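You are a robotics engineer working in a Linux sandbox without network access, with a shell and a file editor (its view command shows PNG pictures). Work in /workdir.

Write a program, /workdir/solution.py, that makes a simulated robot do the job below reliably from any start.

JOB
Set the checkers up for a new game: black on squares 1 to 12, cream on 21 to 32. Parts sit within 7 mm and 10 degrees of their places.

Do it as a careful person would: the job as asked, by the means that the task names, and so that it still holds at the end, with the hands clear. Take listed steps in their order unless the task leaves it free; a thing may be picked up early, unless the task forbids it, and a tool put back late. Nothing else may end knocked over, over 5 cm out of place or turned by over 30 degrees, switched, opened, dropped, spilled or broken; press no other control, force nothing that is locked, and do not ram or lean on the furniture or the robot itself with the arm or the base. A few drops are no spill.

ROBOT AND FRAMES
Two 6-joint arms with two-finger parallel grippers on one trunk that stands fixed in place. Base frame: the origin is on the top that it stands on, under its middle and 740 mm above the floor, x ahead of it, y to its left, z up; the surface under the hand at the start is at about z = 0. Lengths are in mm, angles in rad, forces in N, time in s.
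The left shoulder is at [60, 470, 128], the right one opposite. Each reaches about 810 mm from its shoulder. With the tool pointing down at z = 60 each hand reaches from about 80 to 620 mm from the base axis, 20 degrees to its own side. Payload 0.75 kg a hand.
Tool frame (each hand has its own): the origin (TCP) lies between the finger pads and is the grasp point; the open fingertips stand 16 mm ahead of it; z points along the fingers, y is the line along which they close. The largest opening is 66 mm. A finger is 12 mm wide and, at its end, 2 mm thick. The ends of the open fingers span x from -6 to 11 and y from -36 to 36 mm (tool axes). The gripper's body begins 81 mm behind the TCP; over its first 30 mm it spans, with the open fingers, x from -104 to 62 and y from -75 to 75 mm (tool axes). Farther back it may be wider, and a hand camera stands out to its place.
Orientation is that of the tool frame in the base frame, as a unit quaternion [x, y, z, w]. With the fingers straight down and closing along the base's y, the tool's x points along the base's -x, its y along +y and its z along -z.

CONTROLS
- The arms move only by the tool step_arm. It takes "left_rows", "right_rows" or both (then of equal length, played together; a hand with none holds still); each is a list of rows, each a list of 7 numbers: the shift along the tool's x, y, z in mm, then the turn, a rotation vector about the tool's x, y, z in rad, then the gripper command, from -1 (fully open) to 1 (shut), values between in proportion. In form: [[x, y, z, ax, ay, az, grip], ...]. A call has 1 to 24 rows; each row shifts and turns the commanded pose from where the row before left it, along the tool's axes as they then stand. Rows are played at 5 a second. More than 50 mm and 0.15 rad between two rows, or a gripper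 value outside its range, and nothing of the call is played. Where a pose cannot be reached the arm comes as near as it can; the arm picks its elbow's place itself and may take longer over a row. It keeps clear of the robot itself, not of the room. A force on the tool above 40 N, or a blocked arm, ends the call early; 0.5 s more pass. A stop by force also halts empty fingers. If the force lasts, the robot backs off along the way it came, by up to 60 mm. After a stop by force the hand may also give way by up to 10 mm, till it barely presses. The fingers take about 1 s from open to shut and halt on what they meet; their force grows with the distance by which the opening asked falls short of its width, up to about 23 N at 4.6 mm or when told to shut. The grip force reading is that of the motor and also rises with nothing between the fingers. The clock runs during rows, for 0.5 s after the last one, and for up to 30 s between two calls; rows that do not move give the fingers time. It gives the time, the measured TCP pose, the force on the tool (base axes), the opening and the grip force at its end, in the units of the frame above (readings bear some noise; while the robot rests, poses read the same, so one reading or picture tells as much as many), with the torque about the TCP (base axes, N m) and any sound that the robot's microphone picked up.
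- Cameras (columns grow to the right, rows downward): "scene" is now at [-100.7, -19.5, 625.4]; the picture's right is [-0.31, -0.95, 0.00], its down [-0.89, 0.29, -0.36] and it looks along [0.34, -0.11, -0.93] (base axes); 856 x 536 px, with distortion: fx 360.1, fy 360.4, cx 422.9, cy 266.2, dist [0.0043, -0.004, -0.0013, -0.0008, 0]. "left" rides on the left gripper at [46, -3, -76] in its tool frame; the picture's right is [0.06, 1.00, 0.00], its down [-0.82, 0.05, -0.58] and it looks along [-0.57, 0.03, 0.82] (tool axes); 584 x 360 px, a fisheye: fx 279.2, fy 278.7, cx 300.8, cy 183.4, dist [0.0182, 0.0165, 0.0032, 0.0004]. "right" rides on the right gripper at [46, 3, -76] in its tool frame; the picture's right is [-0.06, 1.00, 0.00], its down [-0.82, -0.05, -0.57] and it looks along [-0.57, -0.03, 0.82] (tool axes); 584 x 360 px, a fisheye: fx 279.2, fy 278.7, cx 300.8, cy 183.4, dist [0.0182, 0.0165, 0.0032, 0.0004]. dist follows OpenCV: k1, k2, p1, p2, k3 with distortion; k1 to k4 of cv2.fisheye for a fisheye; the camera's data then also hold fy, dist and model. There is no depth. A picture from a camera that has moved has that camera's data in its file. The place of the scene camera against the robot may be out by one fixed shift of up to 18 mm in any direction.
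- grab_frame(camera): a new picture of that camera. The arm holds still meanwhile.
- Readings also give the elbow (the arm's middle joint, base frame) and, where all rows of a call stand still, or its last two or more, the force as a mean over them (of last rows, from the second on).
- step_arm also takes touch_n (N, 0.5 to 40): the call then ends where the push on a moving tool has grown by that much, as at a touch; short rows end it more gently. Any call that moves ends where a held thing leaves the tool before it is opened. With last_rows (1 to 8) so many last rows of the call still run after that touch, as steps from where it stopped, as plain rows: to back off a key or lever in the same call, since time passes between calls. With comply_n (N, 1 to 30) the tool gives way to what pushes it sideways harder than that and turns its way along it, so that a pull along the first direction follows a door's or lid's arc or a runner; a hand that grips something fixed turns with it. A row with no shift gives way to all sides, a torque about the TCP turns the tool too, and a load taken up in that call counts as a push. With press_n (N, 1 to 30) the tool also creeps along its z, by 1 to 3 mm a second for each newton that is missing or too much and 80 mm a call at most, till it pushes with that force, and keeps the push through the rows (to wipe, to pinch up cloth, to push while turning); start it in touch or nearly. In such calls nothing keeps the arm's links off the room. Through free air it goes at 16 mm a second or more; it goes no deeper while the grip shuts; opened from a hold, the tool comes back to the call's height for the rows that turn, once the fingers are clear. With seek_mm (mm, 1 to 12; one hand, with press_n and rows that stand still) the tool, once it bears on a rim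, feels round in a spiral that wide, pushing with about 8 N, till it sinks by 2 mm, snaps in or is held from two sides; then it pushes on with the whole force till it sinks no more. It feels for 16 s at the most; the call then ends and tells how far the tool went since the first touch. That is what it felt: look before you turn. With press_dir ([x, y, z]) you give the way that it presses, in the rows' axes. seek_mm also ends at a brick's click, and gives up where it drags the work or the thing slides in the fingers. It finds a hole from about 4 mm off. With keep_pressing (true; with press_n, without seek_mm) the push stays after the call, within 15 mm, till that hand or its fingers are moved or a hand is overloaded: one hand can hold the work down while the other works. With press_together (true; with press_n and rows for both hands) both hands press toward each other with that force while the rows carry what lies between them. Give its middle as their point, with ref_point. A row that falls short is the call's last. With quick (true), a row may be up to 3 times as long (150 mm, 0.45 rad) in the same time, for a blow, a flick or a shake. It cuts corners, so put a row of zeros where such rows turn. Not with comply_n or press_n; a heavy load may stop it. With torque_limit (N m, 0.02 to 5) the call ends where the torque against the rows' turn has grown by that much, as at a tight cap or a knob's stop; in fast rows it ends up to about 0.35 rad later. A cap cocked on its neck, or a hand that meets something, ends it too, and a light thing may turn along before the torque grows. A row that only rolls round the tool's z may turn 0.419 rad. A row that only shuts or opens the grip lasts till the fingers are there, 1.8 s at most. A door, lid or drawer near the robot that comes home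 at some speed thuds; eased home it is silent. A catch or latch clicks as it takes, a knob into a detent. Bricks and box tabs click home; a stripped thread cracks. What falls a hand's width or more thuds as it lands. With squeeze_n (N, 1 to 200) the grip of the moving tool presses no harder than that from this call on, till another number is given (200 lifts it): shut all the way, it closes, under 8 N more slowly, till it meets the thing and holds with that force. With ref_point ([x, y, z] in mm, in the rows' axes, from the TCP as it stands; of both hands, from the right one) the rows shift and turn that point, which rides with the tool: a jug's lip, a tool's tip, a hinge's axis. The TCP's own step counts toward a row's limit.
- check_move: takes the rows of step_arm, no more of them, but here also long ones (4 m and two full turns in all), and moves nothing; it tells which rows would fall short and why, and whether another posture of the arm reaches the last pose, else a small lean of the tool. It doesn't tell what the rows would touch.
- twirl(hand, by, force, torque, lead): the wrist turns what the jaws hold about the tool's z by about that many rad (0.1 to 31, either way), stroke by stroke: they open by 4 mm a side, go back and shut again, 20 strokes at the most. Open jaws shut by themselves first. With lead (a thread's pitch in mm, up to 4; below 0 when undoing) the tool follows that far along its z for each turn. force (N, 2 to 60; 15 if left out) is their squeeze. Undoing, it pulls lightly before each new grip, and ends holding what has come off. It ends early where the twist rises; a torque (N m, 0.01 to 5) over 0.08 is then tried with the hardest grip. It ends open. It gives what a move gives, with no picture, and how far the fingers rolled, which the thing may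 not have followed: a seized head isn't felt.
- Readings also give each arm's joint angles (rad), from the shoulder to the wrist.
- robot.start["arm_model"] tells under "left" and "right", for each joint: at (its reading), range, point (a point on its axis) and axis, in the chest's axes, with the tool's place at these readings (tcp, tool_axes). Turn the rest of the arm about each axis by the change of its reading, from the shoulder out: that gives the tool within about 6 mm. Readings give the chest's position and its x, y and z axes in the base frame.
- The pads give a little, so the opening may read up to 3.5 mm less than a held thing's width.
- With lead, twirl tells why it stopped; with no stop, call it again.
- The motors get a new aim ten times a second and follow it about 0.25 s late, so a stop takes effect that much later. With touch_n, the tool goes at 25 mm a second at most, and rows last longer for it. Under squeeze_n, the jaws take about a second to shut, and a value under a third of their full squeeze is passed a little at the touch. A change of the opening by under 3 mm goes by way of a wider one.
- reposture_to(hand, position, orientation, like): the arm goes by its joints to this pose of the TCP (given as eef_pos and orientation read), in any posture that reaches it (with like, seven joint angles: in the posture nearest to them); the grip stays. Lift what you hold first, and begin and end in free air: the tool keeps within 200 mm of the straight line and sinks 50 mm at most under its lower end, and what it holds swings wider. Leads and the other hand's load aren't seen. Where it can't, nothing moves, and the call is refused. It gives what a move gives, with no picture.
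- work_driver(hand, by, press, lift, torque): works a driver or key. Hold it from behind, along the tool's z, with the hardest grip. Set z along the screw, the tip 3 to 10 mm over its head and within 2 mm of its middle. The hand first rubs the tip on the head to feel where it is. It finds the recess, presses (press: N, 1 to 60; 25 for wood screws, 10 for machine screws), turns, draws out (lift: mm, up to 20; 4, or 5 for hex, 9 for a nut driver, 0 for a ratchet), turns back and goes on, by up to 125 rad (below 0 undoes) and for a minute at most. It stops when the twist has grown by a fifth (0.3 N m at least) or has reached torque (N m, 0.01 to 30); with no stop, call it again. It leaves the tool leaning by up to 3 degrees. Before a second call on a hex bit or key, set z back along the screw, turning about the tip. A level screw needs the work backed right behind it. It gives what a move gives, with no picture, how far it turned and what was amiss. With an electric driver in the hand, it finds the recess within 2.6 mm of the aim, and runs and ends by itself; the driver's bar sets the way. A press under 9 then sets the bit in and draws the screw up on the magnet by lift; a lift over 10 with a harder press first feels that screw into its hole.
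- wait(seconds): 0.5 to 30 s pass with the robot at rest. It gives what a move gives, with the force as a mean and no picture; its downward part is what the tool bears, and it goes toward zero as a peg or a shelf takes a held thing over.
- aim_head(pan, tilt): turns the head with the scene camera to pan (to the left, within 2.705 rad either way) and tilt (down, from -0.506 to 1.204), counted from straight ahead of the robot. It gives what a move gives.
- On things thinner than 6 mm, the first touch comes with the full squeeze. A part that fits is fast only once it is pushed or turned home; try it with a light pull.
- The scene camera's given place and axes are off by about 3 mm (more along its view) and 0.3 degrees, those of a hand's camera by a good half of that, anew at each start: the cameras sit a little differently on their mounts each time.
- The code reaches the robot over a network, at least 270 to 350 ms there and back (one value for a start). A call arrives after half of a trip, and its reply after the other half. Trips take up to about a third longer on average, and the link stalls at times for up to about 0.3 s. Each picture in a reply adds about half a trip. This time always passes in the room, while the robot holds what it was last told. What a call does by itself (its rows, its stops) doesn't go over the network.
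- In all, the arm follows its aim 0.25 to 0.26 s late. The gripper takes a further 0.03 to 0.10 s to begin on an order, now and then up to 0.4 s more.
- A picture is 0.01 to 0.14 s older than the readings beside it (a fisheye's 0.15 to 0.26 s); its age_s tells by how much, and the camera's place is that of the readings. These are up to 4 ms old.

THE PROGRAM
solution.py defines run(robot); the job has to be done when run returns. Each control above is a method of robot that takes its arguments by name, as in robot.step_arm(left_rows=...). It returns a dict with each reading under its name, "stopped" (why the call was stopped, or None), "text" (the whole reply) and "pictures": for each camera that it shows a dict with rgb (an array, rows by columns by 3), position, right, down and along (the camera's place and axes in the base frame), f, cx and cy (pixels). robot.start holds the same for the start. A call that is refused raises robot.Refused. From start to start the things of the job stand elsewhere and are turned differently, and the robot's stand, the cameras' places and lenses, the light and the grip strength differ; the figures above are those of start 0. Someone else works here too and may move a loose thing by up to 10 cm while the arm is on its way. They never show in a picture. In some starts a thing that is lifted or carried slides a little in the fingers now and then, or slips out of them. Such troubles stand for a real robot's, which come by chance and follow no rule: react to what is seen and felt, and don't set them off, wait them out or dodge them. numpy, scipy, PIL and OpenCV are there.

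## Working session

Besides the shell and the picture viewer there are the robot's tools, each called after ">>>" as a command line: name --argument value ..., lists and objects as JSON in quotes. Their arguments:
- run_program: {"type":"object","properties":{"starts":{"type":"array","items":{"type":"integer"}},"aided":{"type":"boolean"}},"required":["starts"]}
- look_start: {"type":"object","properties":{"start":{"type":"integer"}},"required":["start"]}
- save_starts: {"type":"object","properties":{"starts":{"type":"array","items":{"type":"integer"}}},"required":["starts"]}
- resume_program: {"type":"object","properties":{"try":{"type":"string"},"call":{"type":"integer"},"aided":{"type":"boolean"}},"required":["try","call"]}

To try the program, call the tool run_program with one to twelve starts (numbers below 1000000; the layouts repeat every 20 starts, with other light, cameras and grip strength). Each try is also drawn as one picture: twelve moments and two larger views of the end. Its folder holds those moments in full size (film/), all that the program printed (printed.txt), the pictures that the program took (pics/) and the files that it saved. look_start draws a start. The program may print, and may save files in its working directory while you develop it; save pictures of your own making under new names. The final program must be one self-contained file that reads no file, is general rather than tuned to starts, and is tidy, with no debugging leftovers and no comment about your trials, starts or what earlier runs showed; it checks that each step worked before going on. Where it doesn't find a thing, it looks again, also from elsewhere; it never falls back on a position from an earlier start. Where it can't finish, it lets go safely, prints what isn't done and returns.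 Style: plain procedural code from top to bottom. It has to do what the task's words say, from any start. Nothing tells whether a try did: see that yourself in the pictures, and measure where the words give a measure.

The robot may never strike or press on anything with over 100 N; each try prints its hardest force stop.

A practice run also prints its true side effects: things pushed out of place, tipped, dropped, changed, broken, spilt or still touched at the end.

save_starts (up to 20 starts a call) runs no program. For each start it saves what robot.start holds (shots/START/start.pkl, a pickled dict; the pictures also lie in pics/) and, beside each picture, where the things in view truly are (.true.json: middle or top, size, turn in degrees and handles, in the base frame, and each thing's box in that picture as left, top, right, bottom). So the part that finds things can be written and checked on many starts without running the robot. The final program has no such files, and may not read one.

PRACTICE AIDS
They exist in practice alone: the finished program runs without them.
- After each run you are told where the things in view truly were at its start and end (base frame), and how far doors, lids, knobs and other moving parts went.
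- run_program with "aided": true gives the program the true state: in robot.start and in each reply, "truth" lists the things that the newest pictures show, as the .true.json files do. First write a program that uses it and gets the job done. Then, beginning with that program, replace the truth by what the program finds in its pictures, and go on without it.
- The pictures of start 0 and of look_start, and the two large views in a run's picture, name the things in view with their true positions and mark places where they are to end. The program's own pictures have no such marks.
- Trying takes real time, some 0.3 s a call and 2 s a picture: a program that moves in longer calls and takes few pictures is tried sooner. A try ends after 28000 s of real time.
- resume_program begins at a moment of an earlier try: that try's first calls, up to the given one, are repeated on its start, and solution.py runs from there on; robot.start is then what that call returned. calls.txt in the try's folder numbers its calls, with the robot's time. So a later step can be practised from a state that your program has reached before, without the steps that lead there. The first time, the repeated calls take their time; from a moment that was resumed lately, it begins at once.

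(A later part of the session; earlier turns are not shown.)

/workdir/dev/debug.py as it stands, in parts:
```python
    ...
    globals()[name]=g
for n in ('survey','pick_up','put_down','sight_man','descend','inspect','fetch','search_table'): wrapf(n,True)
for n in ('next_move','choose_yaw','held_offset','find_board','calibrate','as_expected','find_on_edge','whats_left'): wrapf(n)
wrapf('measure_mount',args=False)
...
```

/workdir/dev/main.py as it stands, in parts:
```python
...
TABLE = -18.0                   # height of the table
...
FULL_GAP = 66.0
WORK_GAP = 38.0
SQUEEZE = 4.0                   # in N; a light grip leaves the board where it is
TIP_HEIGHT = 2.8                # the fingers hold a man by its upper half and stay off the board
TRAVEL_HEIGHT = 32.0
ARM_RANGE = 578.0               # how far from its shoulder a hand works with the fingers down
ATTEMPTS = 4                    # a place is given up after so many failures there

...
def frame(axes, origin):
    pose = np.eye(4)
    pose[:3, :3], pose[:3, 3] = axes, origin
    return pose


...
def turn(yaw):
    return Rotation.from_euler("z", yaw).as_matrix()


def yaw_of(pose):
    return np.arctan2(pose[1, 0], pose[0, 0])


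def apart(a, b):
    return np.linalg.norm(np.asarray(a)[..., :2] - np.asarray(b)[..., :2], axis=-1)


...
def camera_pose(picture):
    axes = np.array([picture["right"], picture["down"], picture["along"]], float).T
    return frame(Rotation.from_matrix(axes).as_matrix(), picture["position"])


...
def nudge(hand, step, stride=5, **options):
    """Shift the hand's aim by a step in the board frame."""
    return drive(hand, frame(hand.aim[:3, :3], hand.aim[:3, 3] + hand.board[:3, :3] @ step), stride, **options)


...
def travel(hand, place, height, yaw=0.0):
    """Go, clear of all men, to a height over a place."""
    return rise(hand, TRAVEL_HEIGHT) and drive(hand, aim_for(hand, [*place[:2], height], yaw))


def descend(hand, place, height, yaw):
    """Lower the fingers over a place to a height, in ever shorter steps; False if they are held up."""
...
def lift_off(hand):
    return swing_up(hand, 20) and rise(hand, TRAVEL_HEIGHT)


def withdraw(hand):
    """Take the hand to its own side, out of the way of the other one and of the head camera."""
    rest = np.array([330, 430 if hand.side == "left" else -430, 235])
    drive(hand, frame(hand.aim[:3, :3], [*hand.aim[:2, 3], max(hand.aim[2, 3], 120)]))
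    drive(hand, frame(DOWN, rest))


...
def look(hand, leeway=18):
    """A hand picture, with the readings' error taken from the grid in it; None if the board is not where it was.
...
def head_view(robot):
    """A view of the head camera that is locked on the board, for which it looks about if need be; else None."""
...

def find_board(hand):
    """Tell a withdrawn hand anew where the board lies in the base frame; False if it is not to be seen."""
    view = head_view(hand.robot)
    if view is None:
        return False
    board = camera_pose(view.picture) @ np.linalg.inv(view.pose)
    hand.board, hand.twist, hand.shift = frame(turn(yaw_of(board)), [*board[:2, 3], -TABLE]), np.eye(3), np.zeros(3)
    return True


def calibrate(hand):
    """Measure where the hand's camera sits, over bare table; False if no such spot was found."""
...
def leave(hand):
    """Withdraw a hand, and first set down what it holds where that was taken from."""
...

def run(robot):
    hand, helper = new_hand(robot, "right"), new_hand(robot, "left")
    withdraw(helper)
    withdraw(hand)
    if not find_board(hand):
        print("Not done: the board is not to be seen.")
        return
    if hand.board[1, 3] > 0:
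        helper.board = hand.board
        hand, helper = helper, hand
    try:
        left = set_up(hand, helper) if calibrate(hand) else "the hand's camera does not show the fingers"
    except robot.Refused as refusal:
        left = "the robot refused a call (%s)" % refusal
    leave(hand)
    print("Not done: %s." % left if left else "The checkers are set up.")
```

```bash
cd /workdir; grep -n "pick_up" runs/031_start115/trace.txt | head -20; awk '/> pick_up/{n++} n==5' runs/031_start115/trace.txt | cut -c1-170 | head -40
```

```text
31: 34 > pick_up  c(-13.7,17.0,0|0.81,0.52)
58: 48 < pick_up  = True
91: 64 > pick_up  b(12.9,41.1,0|0.65,0.48)
118: 78 < pick_up  = True
152: 95 > pick_up  b(15.9,-66.6,0|0.71,0.48)
180:110 < pick_up  = True
213:126 > pick_up  b(15.2,99.7,0|0.52,0.28)
239:140 < pick_up  = True
273:157 > pick_up  c(-11.1,72.3,0|0.77,0.49)
302:173 < pick_up  = True
335:189 > pick_up  b(13.0,-13.8,0|0.60,0.38)
362:203 < pick_up  = True
397:221 > pick_up  c(42.8,-38.7,0|0.79,0.50)
423:234 < pick_up  = True
456:250 > pick_up  b(-41.3,-66.9,0|0.70,0.51)
483:264 < pick_up  = True
546:306 > pick_up  c(53.6,-142.1,-18|0.73,0.59)
584:324 < pick_up  = True
157 > pick_up  c(-11.1,72.3,0|0.77,0.49)
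158    choose_yaw  [-11.1  72.3   0. ] = 0.00
159   drive [-53.1  -1.9   0.2] -> at [-9.  73.2 24.6] tip 24.3 lag [ 2.1  0.8 -7.4] tilt [ 0.2 -0.9] gap 37.6 push -2.2 
159   > sight_man  c(-11.1,72.3,0|0.77,0.49)
160     look #27  n 154 at [-8.1 73.4 24.2] tip 23.8 dshift [ 1.1  0.8 -0.5] twist [-0.6  0.6 -3. ]
160     find_men [-11.1  72.3   0. ] = [c(-41.2,41.5,0|0.84,0.52) c(-39.7,100.0,0|0.80,0.49) c(-11.4,72.6,0|0.79,0.49) b(38.8,70.5,0|0.32,0.17)]
160      as_expected [c(-41.2,41.5,0|0.84,0.52) c(-39.7,100.0,0|0.80,0.49) c(-11.4,72.6,0|0.79,0.49) b(38.8,70.5,0|0.32,0.17)] [-11.4  72.6   0. ] = True
160   < sight_man  = True
160   > descend  [-11.4  72.6   0. ] 8.50 0.00
161     drive [ -3.4  -0.8 -10.7] -> at [-10.1  71.6  18. ] tip 17.7 lag [ 3.3 -0.7 -2.8] tilt [ 0.3 -0.8] gap 37.6 push -0.5 
162     drive [-1.3  1.  -6.4] -> at [-11.2  73.   15.9] tip 15.7 lag [ 3.6 -0.3  1.5] tilt [ 0.5 -0.4] gap 37.6 push 2.5 
163     drive [-0.3 -0.4 -5. ] -> at [-10.9  73.5  12. ] tip 11.8 lag [4.1 0.5 2.6] tilt [ 0.7 -0.2] gap 37.6 push 2.8 
164     drive [-0.5 -0.8 -2.3] -> at [-11.6  72.8   9.4] tip 9.2 lag [3.9 0.7 2.3] tilt [ 0.7 -0.2] gap 37.6 push 2.7 
165     drive [ 0.2 -0.1 -0.7] -> at [-11.6  72.7   9. ] tip 8.8 lag [3.7 0.7 2.7] tilt [ 0.7 -0.2] gap 37.6 push 2.9 
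165   < descend  = True
165   > sight_man  c(-11.4,72.6,0|0.77,0.49)
166     look #28  n 144 at [-11.6  72.4   8.7] tip 8.6 dshift [-0.1 -0.2 -0.1] twist [-0.6  0.6 -3. ]
166     find_men [-11.4  72.6   0. ] = [c(-41.2,41.6,0|0.81,0.51) c(-39.9,99.8,0|0.79,0.47) c(-11.8,72.3,0|0.66,0.41) b(38.3,70.6,0|0.33,0.20)]
166      as_expected [c(-41.2,41.6,0|0.81,0.51) c(-39.9,99.8,0|0.79,0.47) c(-11.8,72.3,0|0.66,0.41) b(38.3,70.6,0|0.33,0.20)] [-11.8  72.3   0. ] = True
166   < sight_man  = True
166   > descend  [-11.8  72.3   0. ] 2.80 0.00
167     drive [-0.2 -0.1 -4. ] -> at [-12.   72.4   5. ] tip 4.9 lag [3.7 0.7 2.8] tilt [ 0.7 -0.2] gap 37.6 push 2.8 
168     drive [ 0.   0.  -1.5] -> at [-12.   72.1   3.6] tip 3.5 lag [3.7 0.4 2.9] tilt [ 0.7 -0.2] gap 37.6 push 3.2 
169     drive [ 0.   0.  -0.7] -> at [-12.2  71.9   2.8] tip 2.7 lag [3.5 0.2 2.8] tilt [ 0.7 -0.2] gap 37.6 push 3.8 
169   < descend  = True
170   drive [0.3 0.7 3. ] -> at [-12.4  71.5   1.7] tip 1.6 lag [ 2.9 -0.9 -1.3] tilt [ 0.7 -0.1] gap 37.6 push 1.1 
171   drive [0. 0. 0.] -> at [-13.1  71.8   1.3] tip 1.2 lag [ 2.2 -0.6 -1.7] tilt [0.7 0. ] gap 20.5 push 1.5 
172   drive [ 2.   4.4 20.1] -> at [-12.4  74.1  14.3] tip 13.9 lag [ 0.8 -2.7 -8.9] tilt [1.4 1.4] gap 20.5 push -3.3 
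173   drive [0.  0.  8.9] -> at [-13.5  71.6  20.8] tip 20.5 lag [ -0.2  -5.2 -11.2] tilt [1.1 1.1] gap 20.5 push -5.5 
173 < pick_up  = True
173 > put_down  [-69.4  69.4   0. ]
174    choose_yaw  [-69.4  69.4   0. ] = 0.00
175   drive [-36.1  -7.4   0. ] -> at [-46.7  67.9  25.3] tip 25.1 lag [ 2.7 -1.5 -6.7] tilt [ 0.2 -1. ] gap 20.5 push -1.8 
176   look #29  n 147 at [-45.8  78.6  25.6] tip 25.3 dshift [ 1.  10.8  0.1] twist [-0.7  0.5 -3.6]
176   find_men [-69.4  69.4   0. ] = [c(-70.5,19.4,0|0.37,0.27)]
176    as_expected [c(-70.5,19.4,0|0.37,0.27)] [-69.4  69.4   0. ] = True
176    held_offset  view [0. 0. 0.] = [-1.1 -0.  -0. ]
177   drive [-22.1 -10.8  -0.1] -> at [-67.3  67.5  25.6] tip 25.3 lag [ 3.1 -1.9 -6.4] tilt [ 0.2 -1.2] gap 20.5 push -1.4 
177   > descend  [-70.4  69.4   0. ] 8.50 0.00
178     drive [ -3.1   1.9 -11.8] -> at [-69.3  71.4  22.2] tip 22.2 lag [4.3 0.1 2. ] tilt [ 0.5 -0.1] gap 20.5 push 3.2 
```

```bash
cd /workdir; python dev/kick.py 027 031; for r in 018_start8 023_start3 023_start44 024_start44 025_start3 025_start44; do echo == $r; cat runs/$r/printed.txt | cut -c1-200 | head -12; done
```

```text
148 rms [2.1 3.9] mean [-0.3  0.3]
  offx sd 0.67  r(kx) +0.08 r(ky) +0.04 r(|k|) +0.01 r(|v|,|k|) -0.04
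  offy sd 0.76  r(kx) -0.02 r(ky) +0.20 r(|k|) +0.01 r(|v|,|k|) -0.15
   mvx sd 0.61  r(kx) -0.04 r(ky) -0.15 r(|k|) -0.03 r(|v|,|k|) +0.06
   mvy sd 0.69  r(kx) +0.13 r(ky) +0.44 r(|k|) +0.14 r(|v|,|k|) +0.04
     z sd 0.67  r(kx) -0.01 r(ky) -0.11 r(|k|) -0.19 r(|v|,|k|) -0.19
 tiltx sd 0.19  r(kx) +0.05 r(ky) +0.14 r(|k|) +0.11 r(|v|,|k|) +0.11
 tilty sd 0.33  r(kx) -0.05 r(ky) +0.04 r(|k|) +0.01 r(|v|,|k|) -0.23
   gap sd 0.18  r(kx) +0.01 r(ky) -0.01 r(|k|) +0.06 r(|v|,|k|) +0.06
   yaw sd 0.53  r(kx) +0.19 r(ky) +0.08 r(|k|) +0.10 r(|v|,|k|) -0.14
 cream sd 0.48  r(kx) +0.29 r(ky) +0.13 r(|k|) -0.08 r(|v|,|k|) -0.08
     X sd 24.45  r(kx) +0.08 r(ky) -0.03 r(|k|) -0.03 r(|v|,|k|) +0.06
     Y sd 58.56  r(kx) -0.13 r(ky) -0.04 r(|k|) -0.13 r(|v|,|k|) -0.04
[[ -2.3  -1.8  -1.7  -1.6  -1.6  -1.6  -1.4  -1.2  -1.2  -1.2  -1.1  -1.1  -1.1  -1.1  -1.   -1.   -1.   -1.   -0.9  -0.8  -0.7  -0.7  -0.7  -0.6  -0.6  -0.6  -0.6  -0.6  -0.6  -0.6  -0.5  -0.5
   -0.5  -0.5  -0.5  -0.5  -0.5  -0.4  -0.4  -0.3  -0.3  -0.3  -0.3  -0.3  -0.3  -0.2  -0.2  -0.2  -0.2  -0.2  -0.2  -0.2  -0.1  -0.1  -0.1  -0.1  -0.1  -0.1  -0.1  -0.1  -0.1  -0.1  -0.1  -0.1
    0.    0.    0.    0.    0.    0.    0.    0.    0.    0.    0.    0.    0.1   0.1   0.1   0.1   0.1   0.1   0.2   0.2   0.2   0.2   0.2   0.2   0.2   0.2   0.3   0.3   0.3   0.3   0.3   0.3
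    0.3   0.3   0.4   0.4   0.4   0.4   0.4   0.4   0.4   0.4   0.4   0.4   0.4   0.4   0.4   0.5   0.5   0.5   0.5   0.6   0.6   0.6   0.7   0.7   0.7   0.7   0.8   0.8   0.8   0.8   0.8   0.9
    0.9   1.    1.    1.    1.    1.1   1.1   1.1   1.1   1.2   1.2   1.3   1.3   1.3   1.4   1.5   1.5   1.6   1.6   1.9]
 [  3.9  -0.7   1.9  -2.1  -1.6   4.2  -1.5   0.9  -1.5  -0.8  -0.3  -3.    0.6  -1.9  -0.5  -4.7  -5.8  -0.5  -4.4  -2.9   1.3  -2.3  -2.9  -8.3   0.1   1.2 -13.4  -8.   -1.2  -1.3   8.7   7.7
   -1.3  -0.6  -2.3  -1.3  -0.2  -1.   -5.9  -0.4  -0.8  -2.   -2.1  -2.8  -2.4   4.7   4.7  -2.9  -3.6  -2.5   2.9   2.7  -2.9  -0.5   4.2   6.   -2.3   0.    6.2  -2.2  -4.    0.2   6.9  -0.8
    4.4   0.6  -5.5  -4.9   0.5   6.   -6.4   0.2   6.1   3.4  -0.9 -10.9   0.9   0.7  -1.6  -0.5   3.5  -0.2   0.7   8.9   6.9   2.4   3.3   1.    6.5  -2.2  -1.5   0.4   6.9   3.5  -6.1  -3.7
   -0.9   2.   -0.7   1.    4.    0.   -1.2  -1.5   6.2   7.5   2.2   4.4   1.5   0.1   4.5   5.3   1.4   0.3   2.7  -2.6  -2.    4.    8.9   1.7   3.5   1.1  -1.   10.8  -1.4   0.5   1.3  -3.1
    2.1  -1.6   3.8  -0.7  -1.5   6.9   1.7  -0.8   0.9   1.8   2.9  -1.8   1.6  -3.2   3.3   4.3  -3.7  -2.3  -0.4   0.6]]
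== 018_start8
The checkers are set up.
calls 334 surveys 5 picks 10 fails 3 cpu 66
== 023_start3
  base 2.1:0,6  2.0:-0,-2  1.7:-1,6  4.2:-0,20  3.0:-0,-0  2.7:0,2
  high 2.1:-1,0  4.6:-0,3  3.3:1,6  3.5:0,2  4.1:-1,-14  4.3:1,-0
   low 0.6:-3,-16  0.6:-1,3  0.6:-1,-6  2.2:-0,6  0.3:-0,-1  2.2:0,4
  slow 2.9:8,21  3.0:2,-1  3.1:1,2  2.6:-0,0  3.2:2,5  1.8:2,-1
 pitch 2.0:-0,4  1.3:-2,4  2.2:0,4  2.7:-0,-5  2.4:1,-0  2.7:-1,-6
  xoff 2.6:1,5  2.8:0,5  2.8:0,3  3.0:-1,-1  1.9:-1,-2  2.5:-0,-9
 press 0.2:-0,-3  0.1:4,4  0.1:1,-7  2.2:1,5  0.2:-0,-2  0.1:-1,-3
  soft 2.6:0,-3  2.7:2,3  2.5:0,2  1.7:9,7?  3.0:0,1  2.6:-1,0
  yoff 2.4:1,10  2.3:-0,10  1.4:1,10  2.7:1,2  3.0:1,8  2.2:-1,-2
Not done: experiment.
calls 704 surveys 1 picks 0 fails 0 cpu 61
== 023_start44
  base 2.2:-0,-0  2.0:-1,-10  2.6:1,3  1.8:1,2  1.3:-2,-5  2.2:1,-1
  high 2.7:-0,-13  2.2:-2,-4  3.1:2,6  3.2:1,1  4.2:-0,-3  4.1:0,4
   low 0.1:-1,4  0.1:0,3  0.5:2,6  0.1:-0,-2  1.0:-1,-0  0.4:-0,-2
  slow 1.8:-2,-4  1.6:-1,-1  2.1:-1,-2  1.9:-0,0  2.6:-1,-4  2.4:2,4
 pitch 2.3:-3,0  2.3:-0,-2  2.3:2,6  1.7:-6,-5  2.5:-2,4  2.1:-0,3
  xoff 1.8:1,4  1.6:2,6  2.6:3,5  1.0:3,2  1.3:4,6  1.4:1,2
 press 0.1:-5,-3  0.1:0,5  0.1:-1,-4  0.1:-0,3  0.1:2,0  0.1:-1,1
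  soft 2.9:-1,-2  1.6:0,0  2.3:-1,-1  1.9:-1,-1  2.0:-0,-4  1.5:2,2
  yoff 1.9:-0,-2  0.1:0,2  2.3:-13,-28  3.0:-0,-3  1.7:-0,3  1.3:0,9
Not done: experiment.
calls 705 surveys 1 picks 0 fails 0 cpu 63
== 024_start44
[-16 -32   0]
4 [0, 20, 0] hand moved [ 0.4 15.1 -2.4] board moved [ 0.9  4.  -0.3] push 3.4 tip 0.1 lag [ 0.8 -4.9 -0.6]
8 [0, -20, 0] hand moved [-1.9 -9.8 -2.5] board moved [-0.3 -4.3  0.4] push 10.4 tip 0.0 lag [-1.1 10.4  0.1]
14 [0, 20, 0] hand moved [ 3.5 15.3 -3.4] board moved [ 4.3 13.2 -0.4] push 15.6 tip 0.0 lag [ 4.1 -3.4 -0.6]
8 [20, 0, 0] hand moved [12.8  1.4 -2.5] board moved [10.9  1.4 -0.3] push 9.9 tip 0.0 lag [-6.8  1.4 -0.4]
8 [-20, 0, 0] hand moved [-10.5   1.3  -2.9] board moved [-9.   1.8 -0.1] push 10.6 tip 0.0 lag [10.   1.6 -0.2]
20 [0, -20, 0] hand moved [ 1.2  1.4 -1.4] board moved [0.2 0.9 0.1] push 22.2 tip 0.0 lag [ 0.3 20.3  0.4]
man [0, -10, 0] hand moved [-0.7 -6.2  0.1] board moved [ 0.1 -0.1  0.2] push 4.2
man [0, 10, 0] hand moved [ 1.1  9.4 -0.2] board moved [ 0.   0.2 -0.2] push 2.6
Not done: experiment.
calls 128 surveys 1 picks 0 fails 0 cpu 17
== 025_start3
   p10 1N:0,2  -0N:6,-10  -0N:-2,-8  1N:-0,5  -0N:-2,-0  -2N:-1,1  -0N:4,0  0N:0,2  1N:1,4  -0N:3,3  1N:0,2
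  p10n 1N:-0,-2  0N:0,7  1N:1,4  -1N:1,4  -1N:1,4  -0N:0,5  -0N:-0,1  2N:-0,-1  -0N:1,-6  2N:-1,4  0N:-0,-4
  p18n 3N:-0,6  2N:-0,-1  -2N:-4,2  -1N:-11,-14  -0N:1,4  -2N:2,1  -0N:1,-9  1N:-1,-1  0N:0,1  0N:1,5  -0N:-1,-2
  soft -1N:-0,3  -1N:0,1  -1N:-1,2  1N:-0,0  1N:-0,-1  0N:-0,4  -1N:-0,3  -0N:-0,-1  1N:-1,2  0N:-1,-5  0N:-1,0
 softp -0N:-1,-3  -1N:0,1  0N:0,1  -0N:0,-0  2N:-0,1  -0N:0,-1  -1N:0,1  -0N:0,-1  2N:1,2  0N:-1,-3  0N:1,3
Not done: experiment.
calls 833 surveys 1 picks 0 fails 0 cpu 64
== 025_start44
   p10 3N:-0,-0  -1N:-0,-0  2N:-0,4  -0N:-1,1  2N:2,9  1N:0,-6  1N:-0,0  -1N:-1,1  2N:0,0  -0N:-0,3  -0N:0,2
  p10n 3N:-0,-3  -1N:-1,-1  3N:-1,-1  -1N:-1,-2  0N:-0,1  0N:0,0  2N:-0,2  4N:-0,-1  -1N:1,7  0N:-1,-4  -0N:-0,1
  p18n -0N:2,3  -0N:-4,-7  -2N:1,1  -1N:1,2  2N:-0,0  3N:-1,-5  0N:-1,-2  -1N:-0,-3  -0N:-1,-3  4N:-0,2  4N:0,2
  soft 1N:-0,-0  -0N:-1,1  -1N:-0,-0  1N:-0,-1  1N:-0,2  -0N:-0,-0  2N:-0,3  -1N:-0,1  1N:0,1  1N:-0,4  1N:1,-2
 softp -1N:-1,-1  3N:0,-1  0N:-0,2  3N:2,6  1N:-1,0  0N:-1,-1  3N:-0,1  -1N:-1,4  3N:-0,-1  -1N:0,-2  1N:-0,-0
Not done: experiment.
calls 830 surveys 1 picks 0 fails 0 cpu 61
```

```bash
cd /workdir; cat > dev/exp13.py <<'EOF'

def stroke(hand,way,mode):
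    middle=np.zeros(3)
    hand.asked_gap=FULL_GAP
    if not (travel(hand,middle,60) and look(hand,60)): return False
    hand.asked_gap=0
    if not (travel(hand,middle,TRAVEL_HEIGHT) and descend(hand,middle,3,0.0)): return False
    nudge(hand,[0,0,-12],1,touch_n=4)
    if mode[0]=='p': nudge(hand,way,2,press_n=mode[1])
    else:
        nudge(hand,[0,0,-mode[1]],2); nudge(hand,way,2)
    f=hand.push
    lift_off(hand); lag=(hand.read-hand.aim)[:3,3]
    return f,lag
def set_up(hand,helper):
    for mode in (('p',8),('p',12),('r',8),('r',14)):
        for d in ([0,-25,0],[0,25,0],[25,0,0],[-25,0,0]):
            b0=hand.board
            r=stroke(hand,np.array(d)@hand.board[:3,:3],mode)
            withdraw(hand); find_board(hand)
            print(mode,d,'moved',(hand.board-b0)[:2,3],'turn %.1f'%np.degrees((yaw_of(hand.board)-yaw_of(b0)+np.pi/2)%np.pi-np.pi/2),r)
    return 'experiment'
def set_up(hand,helper,first=set_up,real=_set_up):
    real(hand,helper); leave(hand); find_board(hand)
    return first(hand,helper)
EOF
(cat dev/main.py dev/debug.py; echo "_set_up=set_up"; cat dev/exp13.py) > solution.py; echo ok
```

```text
ok
```

>>> run_program --starts '[115,116]'

```text
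start 115: the program ran to its end; ended at 954 s after 604 calls; force stops 0; side effects: none; picture: runs/032_start115/film.png
truly, at the start (base frame, mm): checker middle [351.0, -262.0, 21.0], turned 4.0 degrees; checker middle [351.0, -206.0, 21.0], turned -68.0 degrees; checker middle [351.0, -151.0, 21.0], turned -33.0 degrees; checker middle [351.0, -95.0, 21.0], turned -170.0 degrees; checker middle [323.0, -179.0, 21.0], turned -28.0 degrees; checker middle [323.0, -123.0, 21.0], turned 18.0 degrees; checker middle [324.0, -68.0, 21.0], turned 91.0 degrees; checker middle [156.0, -234.0, 21.0], turned 104.0 degrees; checker middle [157.0, -179.0, 21.0], turned -132.0 degrees; checker middle [158.0, -123.0, 21.0], turned -86.0 degrees; checker middle [158.0, -68.0, 21.0], turned -5.0 degrees; checker middle [184.0, -262.0, 21.0], turned -61.0 degrees; checker middle [184.0, -151.0, 21.0], turned -107.0 degrees; checker middle [212.0, -179.0, 21.0], turned -17.0 degrees; checker middle [214.0, -68.0, 21.0], turned -79.0 degrees; checker middle [270.0, -234.0, 21.0], turned -128.0 degrees
truly, at the end (base frame, mm): checker middle [375.0, -238.0, 21.0], turned 3.0 degrees; checker middle [376.0, -183.0, 21.0], turned -69.0 degrees; checker middle [378.0, -127.0, 21.0], turned -34.0 degrees; checker middle [379.0, -72.0, 21.0], turned -172.0 degrees; checker middle [349.0, -154.0, 21.0], turned -29.0 degrees; checker middle [351.0, -99.0, 21.0], turned 16.0 degrees; checker middle [353.0, -44.0, 21.0], turned 90.0 degrees; checker middle [181.0, -205.0, 21.0], turned 102.0 degrees; checker middle [183.0, -150.0, 21.0], turned -133.0 degrees; checker middle [185.0, -94.0, 21.0], turned -87.0 degrees; checker middle [187.0, -39.0, 21.0],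 turned -7.0 degrees; checker middle [207.0, -233.0, 21.0], turned -63.0 degrees; checker middle [210.0, -123.0, 21.0], turned -108.0 degrees; checker middle [238.0, -151.0, 21.0], turned -18.0 degrees; checker middle [243.0, -40.0, 21.0], turned -81.0 degrees; checker middle [319.0, -238.0, 21.0], turned -39.0 degrees
('p', 8) [0, -25, 0] moved [  0.4 -11.8] turn 0.3 (11.6, array([ -3.7,  -4.4, -13.1]))
('p', 8) [0, 25, 0] moved [ 3.4 15.7] turn -0.4 (10.8, array([ -3.1,  -5. , -12.1]))
('p', 8) [25, 0, 0] moved [13.7  3.9] turn -0.0 (8.8, array([ -5. ,  -4.3, -11.3]))
('p', 8) [-25, 0, 0] moved [-11.1   1.8] turn -0.2 (10.3, array([ -1.5,  -4.4, -12.5]))
('p', 12) [0, -25, 0] moved [  0.8 -12.3] turn 0.1 (13.1, array([ -3.3,  -4.2, -16.3]))
('p', 12) [0, 25, 0] moved [ 4.6 19.3] turn -0.6 (11.3, array([ -2.6,  -6.6, -13.8]))
('p', 12) [25, 0, 0] moved [14.8  5.8] turn -0.1 (11.8, array([ -3.5,  -4.9, -14.7]))
('p', 12) [-25, 0, 0] moved [-13.3   1.5] turn -0.5 (14.9, array([ -0.3,  -4.3, -16.7]))
('r', 8) [0, -25, 0] moved [ -0.2 -12.6] turn 0.2 (10.3, array([-4.8, -4.9, -7.2]))
('r', 8) [0, 25, 0] moved [ 5.6 20.1] turn -0.7 (16.2, array([-2.5, -6.1, -8.4]))
('r', 8) [25, 0, 0] moved [16.1  4.9] turn 0.0 (12.8, array([-3.4, -4.1, -8.2]))
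('r', 8) [-25, 0, 0] moved [-11.3   1.4] turn 0.1 (12.7, array([-1.5, -5. , -8.1]))
('r', 14) [0, -25, 0] moved [  0.9 -13.7] turn 0.4 (17.3, array([-3.3, -3.2, -7.5]))
('r', 14) [0, 25, 0] moved [ 7.1 21.4] turn -0.6 (22.7, array([-2.6, -5.5, -8.6]))
('r', 14) [25, 0, 0] moved [17.   7.3] turn 0.0 (19.2, array([-3.5, -4.8, -9. ]))
('r', 14) [-25, 0, 0] moved [-13.1   3.2] turn 0.1 (17.0, array([-1.4, -5.3, -7.4]))
Not done: experiment.
calls 604 surveys 3 picks 9 fails 0 cpu 96

start 116: the program ran to its end; ended at 970 s after 599 calls; force stops 0; side effects: none; picture: runs/032_start116/film.png
truly, at the start (base frame, mm): checker middle [451.0, -262.0, 21.0], turned 4.0 degrees; checker middle [451.0, -206.0, 21.0], turned -68.0 degrees; checker middle [451.0, -151.0, 21.0], turned -33.0 degrees; checker middle [451.0, -96.0, 21.0], turned -170.0 degrees; checker middle [423.0, -179.0, 21.0], turned -28.0 degrees; checker middle [423.0, -123.0, 21.0], turned 18.0 degrees; checker middle [424.0, -68.0, 21.0], turned 91.0 degrees; checker middle [256.0, -234.0, 21.0], turned 104.0 degrees; checker middle [257.0, -179.0, 21.0], turned -132.0 degrees; checker middle [258.0, -123.0, 21.0], turned -86.0 degrees; checker middle [258.0, -68.0, 21.0], turned -5.0 degrees; checker middle [284.0, -262.0, 21.0], turned -61.0 degrees; checker middle [284.0, -151.0, 21.0], turned -107.0 degrees; checker middle [312.0, -179.0, 21.0], turned -17.0 degrees; checker middle [314.0, -68.0, 21.0], turned -79.0 degrees; checker middle [370.0, -234.0, 21.0], turned -128.0 degrees
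truly, at the end (base frame, mm): checker middle [500.0, -217.0, 21.0], turned 2.0 degrees; checker middle [502.0, -161.0, 21.0], turned -70.0 degrees; checker middle [505.0, -106.0, 21.0], turned -35.0 degrees; checker middle [507.0, -51.0, 21.0], turned -172.0 degrees; checker middle [476.0, -133.0, 21.0], turned -30.0 degrees; checker middle [478.0, -77.0, 21.0], turned 16.0 degrees; checker middle [481.0, -22.0, 21.0], turned 89.0 degrees; checker middle [306.0, -181.0, 21.0], turned 101.0 degrees; checker middle [310.0, -126.0, 21.0], turned -134.0 degrees; checker middle [313.0, -70.0, 21.0], turned -88.0 degrees; checker middle [315.0, -15.0, 21.0], turned -8.0 degrees; checker middle [333.0, -210.0, 21.0], turned -64.0 degrees; checker middle [337.0, -99.0, 21.0], turned -109.0 degrees; checker middle [365.0, -128.0, 21.0], turned -19.0 degrees; checker middle [371.0, -17.0, 21.0], turned -81.0 degrees; checker middle [445.0, -218.0, 21.0], turned -39.0 degrees
('p', 8) [0, -25, 0] moved [  0.2 -12.5] turn 0.3 (10.5, array([ -3.2,  -3.3, -17.2]))
('p', 8) [0, 25, 0] moved [ 6.7 16.4] turn -0.5 (11.1, array([ -1.7,  -4.9, -17.5]))
('p', 8) [25, 0, 0] moved [16.7  5.7] turn 0.1 (10.3, array([ -2.7,  -3.8, -18.3]))
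('p', 8) [-25, 0, 0] moved [-12.4   0.5] turn -0.2 (10.4, array([ -1.1,  -2.9, -18.2]))
('p', 12) [0, -25, 0] moved [  0.5 -14.1] turn 0.4 (13.4, array([ -4.2,  -3.8, -23. ]))
('p', 12) [0, 25, 0] moved [ 8.6 19. ] turn -0.9 (12.5, array([ -2.3,  -4. , -21. ]))
('p', 12) [25, 0, 0] moved [19.2  8.3] turn 0.1 (14.4, array([ -3.7,  -2.4, -22.9]))
('p', 12) [-25, 0, 0] moved [-15.    0.7] turn -0.1 (15.1, array([ -2.7,  -4.2, -26. ]))
('r', 8) [0, -25, 0] moved [ -1.1 -10. ] turn 0.5 (8.3, array([-5.2, -2.7, -9.8]))
('r', 8) [0, 25, 0] moved [ 7.2 17.5] turn -0.7 (10.2, array([ -0.3,  -3.8, -12.2]))
('r', 8) [25, 0, 0] moved [15.4  4. ] turn -0.1 (6.5, array([ -4.2,  -3.2, -11.4]))
('r', 8) [-25, 0, 0] moved [-14.3   0.1] turn -0.1 (8.7, array([-4.1, -2.3, -9.8]))
('r', 14) [0, -25, 0] moved [  1.  -13.5] turn 0.4 (13.0, array([ -3.4,  -1.5, -11. ]))
('r', 14) [0, 25, 0] moved [10.6 17.9] turn -0.6 (16.0, array([ -0.6,  -4. , -10.6]))
('r', 14) [25, 0, 0] moved [18.2  8.1] turn 0.0 (12.2, array([ -3.3,  -2.9, -10. ]))
('r', 14) [-25, 0, 0] moved [-12.9  -0.9] turn 0.0 (11.8, array([ -1.7,  -3.3, -11.1]))
Not done: experiment.
calls 599 surveys 3 picks 9 fails 0 cpu 100
```

```bash
cd /workdir; python - <<'EOF'
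s=open('dev/main.py').read()
def rep(a,b,n=1):
    global s
    assert s.count(a)==n,(a,s.count(a))
    s=s.replace(a,b)
rep('''def find_board(hand):
    """Tell a withdrawn hand anew where the board lies in the base frame; False if it is not to be seen."""
    view = head_view(hand.robot)
    if view is None:
        return False
    board = camera_pose(view.picture) @ np.linalg.inv(view.pose)
    hand.board, hand.twist, hand.shift = frame(turn(yaw_of(board)), [*board[:2, 3], -TABLE]), np.eye(3), np.zeros(3)
    return True
''','''def board_pose(robot):
    """The board frame in the base frame, as the head camera sees it; None if the board is not to be seen."""
    view = head_view(robot)
    if view is None:
        return None
    board = camera_pose(view.picture) @ np.linalg.inv(view.pose)
    return frame(turn(yaw_of(board)), [*board[:2, 3], -TABLE])


def find_board(hand):
    """Tell a withdrawn hand anew where the board lies; False if it is not to be seen."""
    board = board_pose(hand.robot)
    if board is not None:
        hand.board, hand.twist, hand.shift = board, np.eye(3), np.zeros(3)
    return board is not None
''')
rep('''def run(robot):
''','''def draw_board(hand, way):
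    """Draw the board a short stretch along a way in the base frame, with the shut fingers on its bare middle."""
    middle = np.zeros(3)
    if travel(hand, middle, 60) and look(hand):
        hand.asked_gap = 0
        if travel(hand, middle, TRAVEL_HEIGHT) and descend(hand, middle, TIP_HEIGHT, 0.0):
            nudge(hand, [0, 0, -12], 1, touch_n=4)
            nudge(hand, [0, 0, -10], 2)
            nudge(hand, 25 * way / np.linalg.norm(way) @ hand.board[:3, :3], 2)
    lift_off(hand)


def set_up_in_place(hand, helper):
    """Set the board up, and draw it back if it has crept far meanwhile; returns what is not done, in words."""
    origin = hand.board[:3, 3]
    for _ in range(8):
        left = set_up(hand, helper)
        leave(hand)
        board = None if left else board_pose(hand.robot)
        if board is None or apart(board[:3, 3], origin) < MAX_CREEP:
            return left
        draw_board(hand, origin - board[:3, 3])
    return "the board is not back in its place"


def run(robot):
''')
rep('''        left = set_up(hand, helper) if calibrate(hand) else''','''        left = set_up_in_place(hand, helper) if calibrate(hand) else''')
rep('''ATTEMPTS = 4 ''','''MAX_CREEP = 30.0                # a board that has crept farther than this is drawn back
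ATTEMPTS = 4 ''')
rep('''# in N; a light grip leaves the board where it is''','''# in N; a light grip shifts the board least''')
open('dev/main.py','w').write(s)
EOF
sed -n '/^def leave/,$p' dev/main.py
```

```text
def leave(hand):
    """Withdraw a hand, and first set down what it holds where that was taken from."""
    if hand.held and is_holding(hand):
        travel(hand, hand.held.place, TRAVEL_HEIGHT)
        descend(hand, hand.held.place, hand.held.place[2] + TIP_HEIGHT, 0.0)
        let_go(hand)
    lift_off(hand)
    withdraw(hand)


# ---------------------------------------------------------------- the job

def whats_left(men, facing):
    """What is not done, in words; empty if the board is set up."""
    left = ["square %d lacks its %s man" % (number, colour)
            for colour in HOMES for number in open_homes(men, colour, facing)]
    return "; ".join(left + ["a man is astray on the board" for _ in strays(men, facing)])


def set_up(hand, helper):
    """Move men till the board is set up; returns what is not done, in words."""
    men, left = None, "the board could not be looked over"
    for _ in range(80):
        fresh = men is None
        if fresh:
            men = survey(hand)
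        if men is None:
            withdraw(hand)
            if not find_board(hand):
                return "the board is no longer to be seen"
            continue
        left = whats_left(men, hand.facing)
        move = next_move(hand, men)
        if fresh and left and not move and not hand.held:
            men += search_table(hand, men)
            move = next_move(hand, men)
        if fresh and not move:
            return left
        if not move or (on_table(move[0].place) and not fresh):
            men = None
            continue
        man, place = move
        if hand.held or not needs_helper(hand, helper, man):
            done = (hand.held or pick_up(hand, man, men)) and put_down(hand, place, men)
        else:
            done = fetch(helper, hand, man, men)
        if not done:
            hand.failures.append(hand.attempt)
            men = None
    return left or "the board was not checked at the end"


def draw_board(hand, way):
    """Draw the board a short stretch along a way in the base frame, with the shut fingers on its bare middle."""
    middle = np.zeros(3)
    if travel(hand, middle, 60) and look(hand):
        hand.asked_gap = 0
        if travel(hand, middle, TRAVEL_HEIGHT) and descend(hand, middle, TIP_HEIGHT, 0.0):
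            nudge(hand, [0, 0, -12], 1, touch_n=4)
            nudge(hand, [0, 0, -10], 2)
            nudge(hand, 25 * way / np.linalg.norm(way) @ hand.board[:3, :3], 2)
    lift_off(hand)


def set_up_in_place(hand, helper):
    """Set the board up, and draw it back if it has crept far meanwhile; returns what is not done, in words."""
    origin = hand.board[:3, 3]
    for _ in range(8):
        left = set_up(hand, helper)
        leave(hand)
        board = None if left else board_pose(hand.robot)
        if board is None or apart(board[:3, 3], origin) < MAX_CREEP:
            return left
        draw_board(hand, origin - board[:3, 3])
    return "the board is not back in its place"


def run(robot):
    hand, helper = new_hand(robot, "right"), new_hand(robot, "left")
    withdraw(helper)
    withdraw(hand)
    if not find_board(hand):
        print("Not done: the board is not to be seen.")
        return
    if hand.board[1, 3] > 0:
        helper.board = hand.board
        hand, helper = helper, hand
    try:
        left = set_up_in_place(hand, helper) if calibrate(hand) else "the hand's camera does not show the fingers"
    except robot.Refused as refusal:
        left = "the robot refused a call (%s)" % refusal
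    leave(hand)
    print("Not done: %s." % left if left else "The checkers are set up.")
```

```bash
cd /workdir; python - <<'EOF'
s=open('dev/main.py').read()
def rep(a,b,n=1):
    global s
    assert s.count(a)==n,(a,s.count(a))
    s=s.replace(a,b)
rep('''        leave(hand)
        board = None if left else board_pose(hand.robot)
        if board is None or apart(board[:3, 3], origin) < MAX_CREEP:
            return left
''','''        if left:
            return left
        withdraw(hand)
        board = board_pose(hand.robot)
        if board is None or apart(board[:3, 3], origin) < MAX_CREEP:
            return ""
''')
open('dev/main.py','w').write(s)
d=open('dev/debug.py').read()
d=d.replace("'fetch','search_table')","'fetch','search_table','draw_board')").replace("'find_board','calibrate'","'find_board','board_pose','calibrate'")
open('dev/debug.py','w').write(d)
t=s.replace("    origin = hand.board[:3, 3]\n","    a = 1000 * hand.mount[0, 3]\n    origin = hand.board[:3, 3] + 55 * np.array([np.cos(a), np.sin(a), 0])\n    print('pretended shift', origin - hand.board[:3, 3])\n")
open('solution.py','w').write(t+d)
EOF
grep -n "pretended" solution.py
```

```text
946:    print('pretended shift', origin - hand.board[:3, 3])
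```

>>> run_program --starts '[115,112,102]'

```text
start 115: the program ran to its end; ended at 706 s after 509 calls; force stops 0; side effects: none; picture: runs/033_start115/film.png
truly, at the start (base frame, mm): checker middle [351.0, -262.0, 21.0], turned 4.0 degrees; checker middle [351.0, -206.0, 21.0], turned -68.0 degrees; checker middle [351.0, -151.0, 21.0], turned -33.0 degrees; checker middle [351.0, -95.0, 21.0], turned -170.0 degrees; checker middle [323.0, -179.0, 21.0], turned -28.0 degrees; checker middle [323.0, -123.0, 21.0], turned 18.0 degrees; checker middle [324.0, -68.0, 21.0], turned 91.0 degrees; checker middle [156.0, -234.0, 21.0], turned 104.0 degrees; checker middle [157.0, -179.0, 21.0], turned -132.0 degrees; checker middle [158.0, -123.0, 21.0], turned -86.0 degrees; checker middle [158.0, -68.0, 21.0], turned -5.0 degrees; checker middle [184.0, -262.0, 21.0], turned -61.0 degrees; checker middle [184.0, -151.0, 21.0], turned -107.0 degrees; checker middle [212.0, -179.0, 21.0], turned -17.0 degrees; checker middle [214.0, -68.0, 21.0], turned -79.0 degrees; checker middle [270.0, -234.0, 21.0], turned -128.0 degrees
truly, at the end (base frame, mm): checker middle [332.0, -278.0, 21.0], turned 5.0 degrees; checker middle [331.0, -223.0, 21.0], turned -67.0 degrees; checker middle [330.0, -167.0, 21.0], turned -32.0 degrees; checker middle [329.0, -112.0, 21.0], turned -169.0 degrees; checker middle [303.0, -196.0, 21.0], turned -26.0 degrees; checker middle [301.0, -140.0, 21.0], turned 19.0 degrees; checker middle [301.0, -85.0, 21.0], turned 92.0 degrees; checker middle [137.0, -254.0, 21.0], turned 105.0 degrees; checker middle [137.0, -199.0, 21.0], turned -131.0 degrees; checker middle [136.0, -144.0, 21.0], turned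 -84.0 degrees; checker middle [135.0, -88.0, 21.0], turned -4.0 degrees; checker middle [165.0, -281.0, 21.0], turned -60.0 degrees; checker middle [162.0, -171.0, 21.0], turned -106.0 degrees; checker middle [192.0, -198.0, 21.0], turned -16.0 degrees; checker middle [191.0, -87.0, 21.0], turned -78.0 degrees; checker middle [281.0, -281.0, 21.0], turned -34.0 degrees
pretended shift [-40.6 -37.1   0. ]
The checkers are set up.
calls 509 surveys 7 picks 10 fails 2 cpu 102

start 112: the program ran to its end; ended at 622 s after 433 calls; force stops 0; side effects: none; picture: runs/033_start112/film.png
truly, at the start (base frame, mm): checker middle [351.0, -312.0, 21.0], turned 4.0 degrees; checker middle [351.0, -256.0, 21.0], turned -68.0 degrees; checker middle [351.0, -201.0, 21.0], turned -33.0 degrees; checker middle [351.0, -145.0, 21.0], turned -170.0 degrees; checker middle [323.0, -229.0, 21.0], turned -28.0 degrees; checker middle [323.0, -173.0, 21.0], turned 18.0 degrees; checker middle [324.0, -118.0, 21.0], turned 91.0 degrees; checker middle [156.0, -284.0, 21.0], turned 104.0 degrees; checker middle [157.0, -229.0, 21.0], turned -132.0 degrees; checker middle [158.0, -173.0, 21.0], turned -86.0 degrees; checker middle [158.0, -118.0, 21.0], turned -5.0 degrees; checker middle [184.0, -312.0, 21.0], turned -61.0 degrees; checker middle [184.0, -201.0, 21.0], turned -107.0 degrees; checker middle [212.0, -229.0, 21.0], turned -17.0 degrees; checker middle [214.0, -118.0, 21.0], turned -79.0 degrees; checker middle [270.0, -284.0, 21.0], turned -128.0 degrees
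truly, at the end (base frame, mm): checker middle [320.0, -317.0, 21.0], turned 5.0 degrees; checker middle [319.0, -261.0, 21.0], turned -67.0 degrees; checker middle [320.0, -206.0, 21.0], turned -32.0 degrees; checker middle [319.0, -150.0, 21.0], turned -170.0 degrees; checker middle [292.0, -234.0, 21.0], turned -27.0 degrees; checker middle [291.0, -178.0, 21.0], turned 18.0 degrees; checker middle [291.0, -123.0, 21.0], turned 92.0 degrees; checker middle [125.0, -290.0, 21.0], turned 104.0 degrees; checker middle [126.0, -235.0, 21.0], turned -131.0 degrees; checker middle [126.0, -179.0, 21.0], turned -85.0 degrees; checker middle [125.0, -124.0, 21.0], turned -5.0 degrees; checker middle [152.0, -318.0, 21.0], turned -61.0 degrees; checker middle [152.0, -207.0, 21.0], turned -106.0 degrees; checker middle [180.0, -234.0, 21.0], turned -16.0 degrees; checker middle [181.0, -124.0, 21.0], turned -79.0 degrees; checker middle [264.0, -319.0, 21.0], turned -37.0 degrees
pretended shift [-52.8 -15.5   0. ]
The checkers are set up.
calls 433 surveys 5 picks 9 fails 0 cpu 79

start 102: the program ran to its end; ended at 666 s after 483 calls; force stops 0; side effects: none; picture: runs/033_start102/film.png
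truly, at the start (base frame, mm): checker middle [401.0, -262.0, 21.0], turned 4.0 degrees; checker middle [401.0, -206.0, 21.0], turned -68.0 degrees; checker middle [401.0, -151.0, 21.0], turned -33.0 degrees; checker middle [401.0, -96.0, 21.0], turned -170.0 degrees; checker middle [373.0, -179.0, 21.0], turned -28.0 degrees; checker middle [373.0, -123.0, 21.0], turned 18.0 degrees; checker middle [374.0, -68.0, 21.0], turned 91.0 degrees; checker middle [206.0, -234.0, 21.0], turned 104.0 degrees; checker middle [207.0, -179.0, 21.0], turned -132.0 degrees; checker middle [208.0, -123.0, 21.0], turned -86.0 degrees; checker middle [208.0, -68.0, 21.0], turned -5.0 degrees; checker middle [234.0, -262.0, 21.0], turned -61.0 degrees; checker middle [234.0, -151.0, 21.0], turned -107.0 degrees; checker middle [262.0, -179.0, 21.0], turned -17.0 degrees; checker middle [264.0, -68.0, 21.0], turned -79.0 degrees; checker middle [320.0, -234.0, 21.0], turned -128.0 degrees
truly, at the end (base frame, mm): checker middle [375.0, -269.0, 21.0], turned 4.0 degrees; checker middle [375.0, -214.0, 21.0], turned -68.0 degrees; checker middle [376.0, -159.0, 21.0], turned -33.0 degrees; checker middle [376.0, -103.0, 21.0], turned -171.0 degrees; checker middle [348.0, -186.0, 21.0], turned -28.0 degrees; checker middle [348.0, -131.0, 21.0], turned 17.0 degrees; checker middle [349.0, -75.0, 21.0], turned 91.0 degrees; checker middle [180.0, -240.0, 21.0], turned 103.0 degrees; checker middle [182.0, -184.0, 21.0], turned -132.0 degrees; checker middle [183.0, -129.0, 21.0], turned -86.0 degrees; checker middle [183.0, -73.0, 21.0], turned -6.0 degrees; checker middle [207.0, -268.0, 21.0], turned -62.0 degrees; checker middle [208.0, -157.0, 21.0], turned -107.0 degrees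; checker middle [237.0, -185.0, 21.0], turned -17.0 degrees; checker middle [239.0, -74.0, 21.0], turned -80.0 degrees; checker middle [318.0, -272.0, 21.0], turned -36.0 degrees
pretended shift [-54.6  -6.6   0. ]
The checkers are set up.
calls 483 surveys 5 picks 10 fails 0 cpu 80
```

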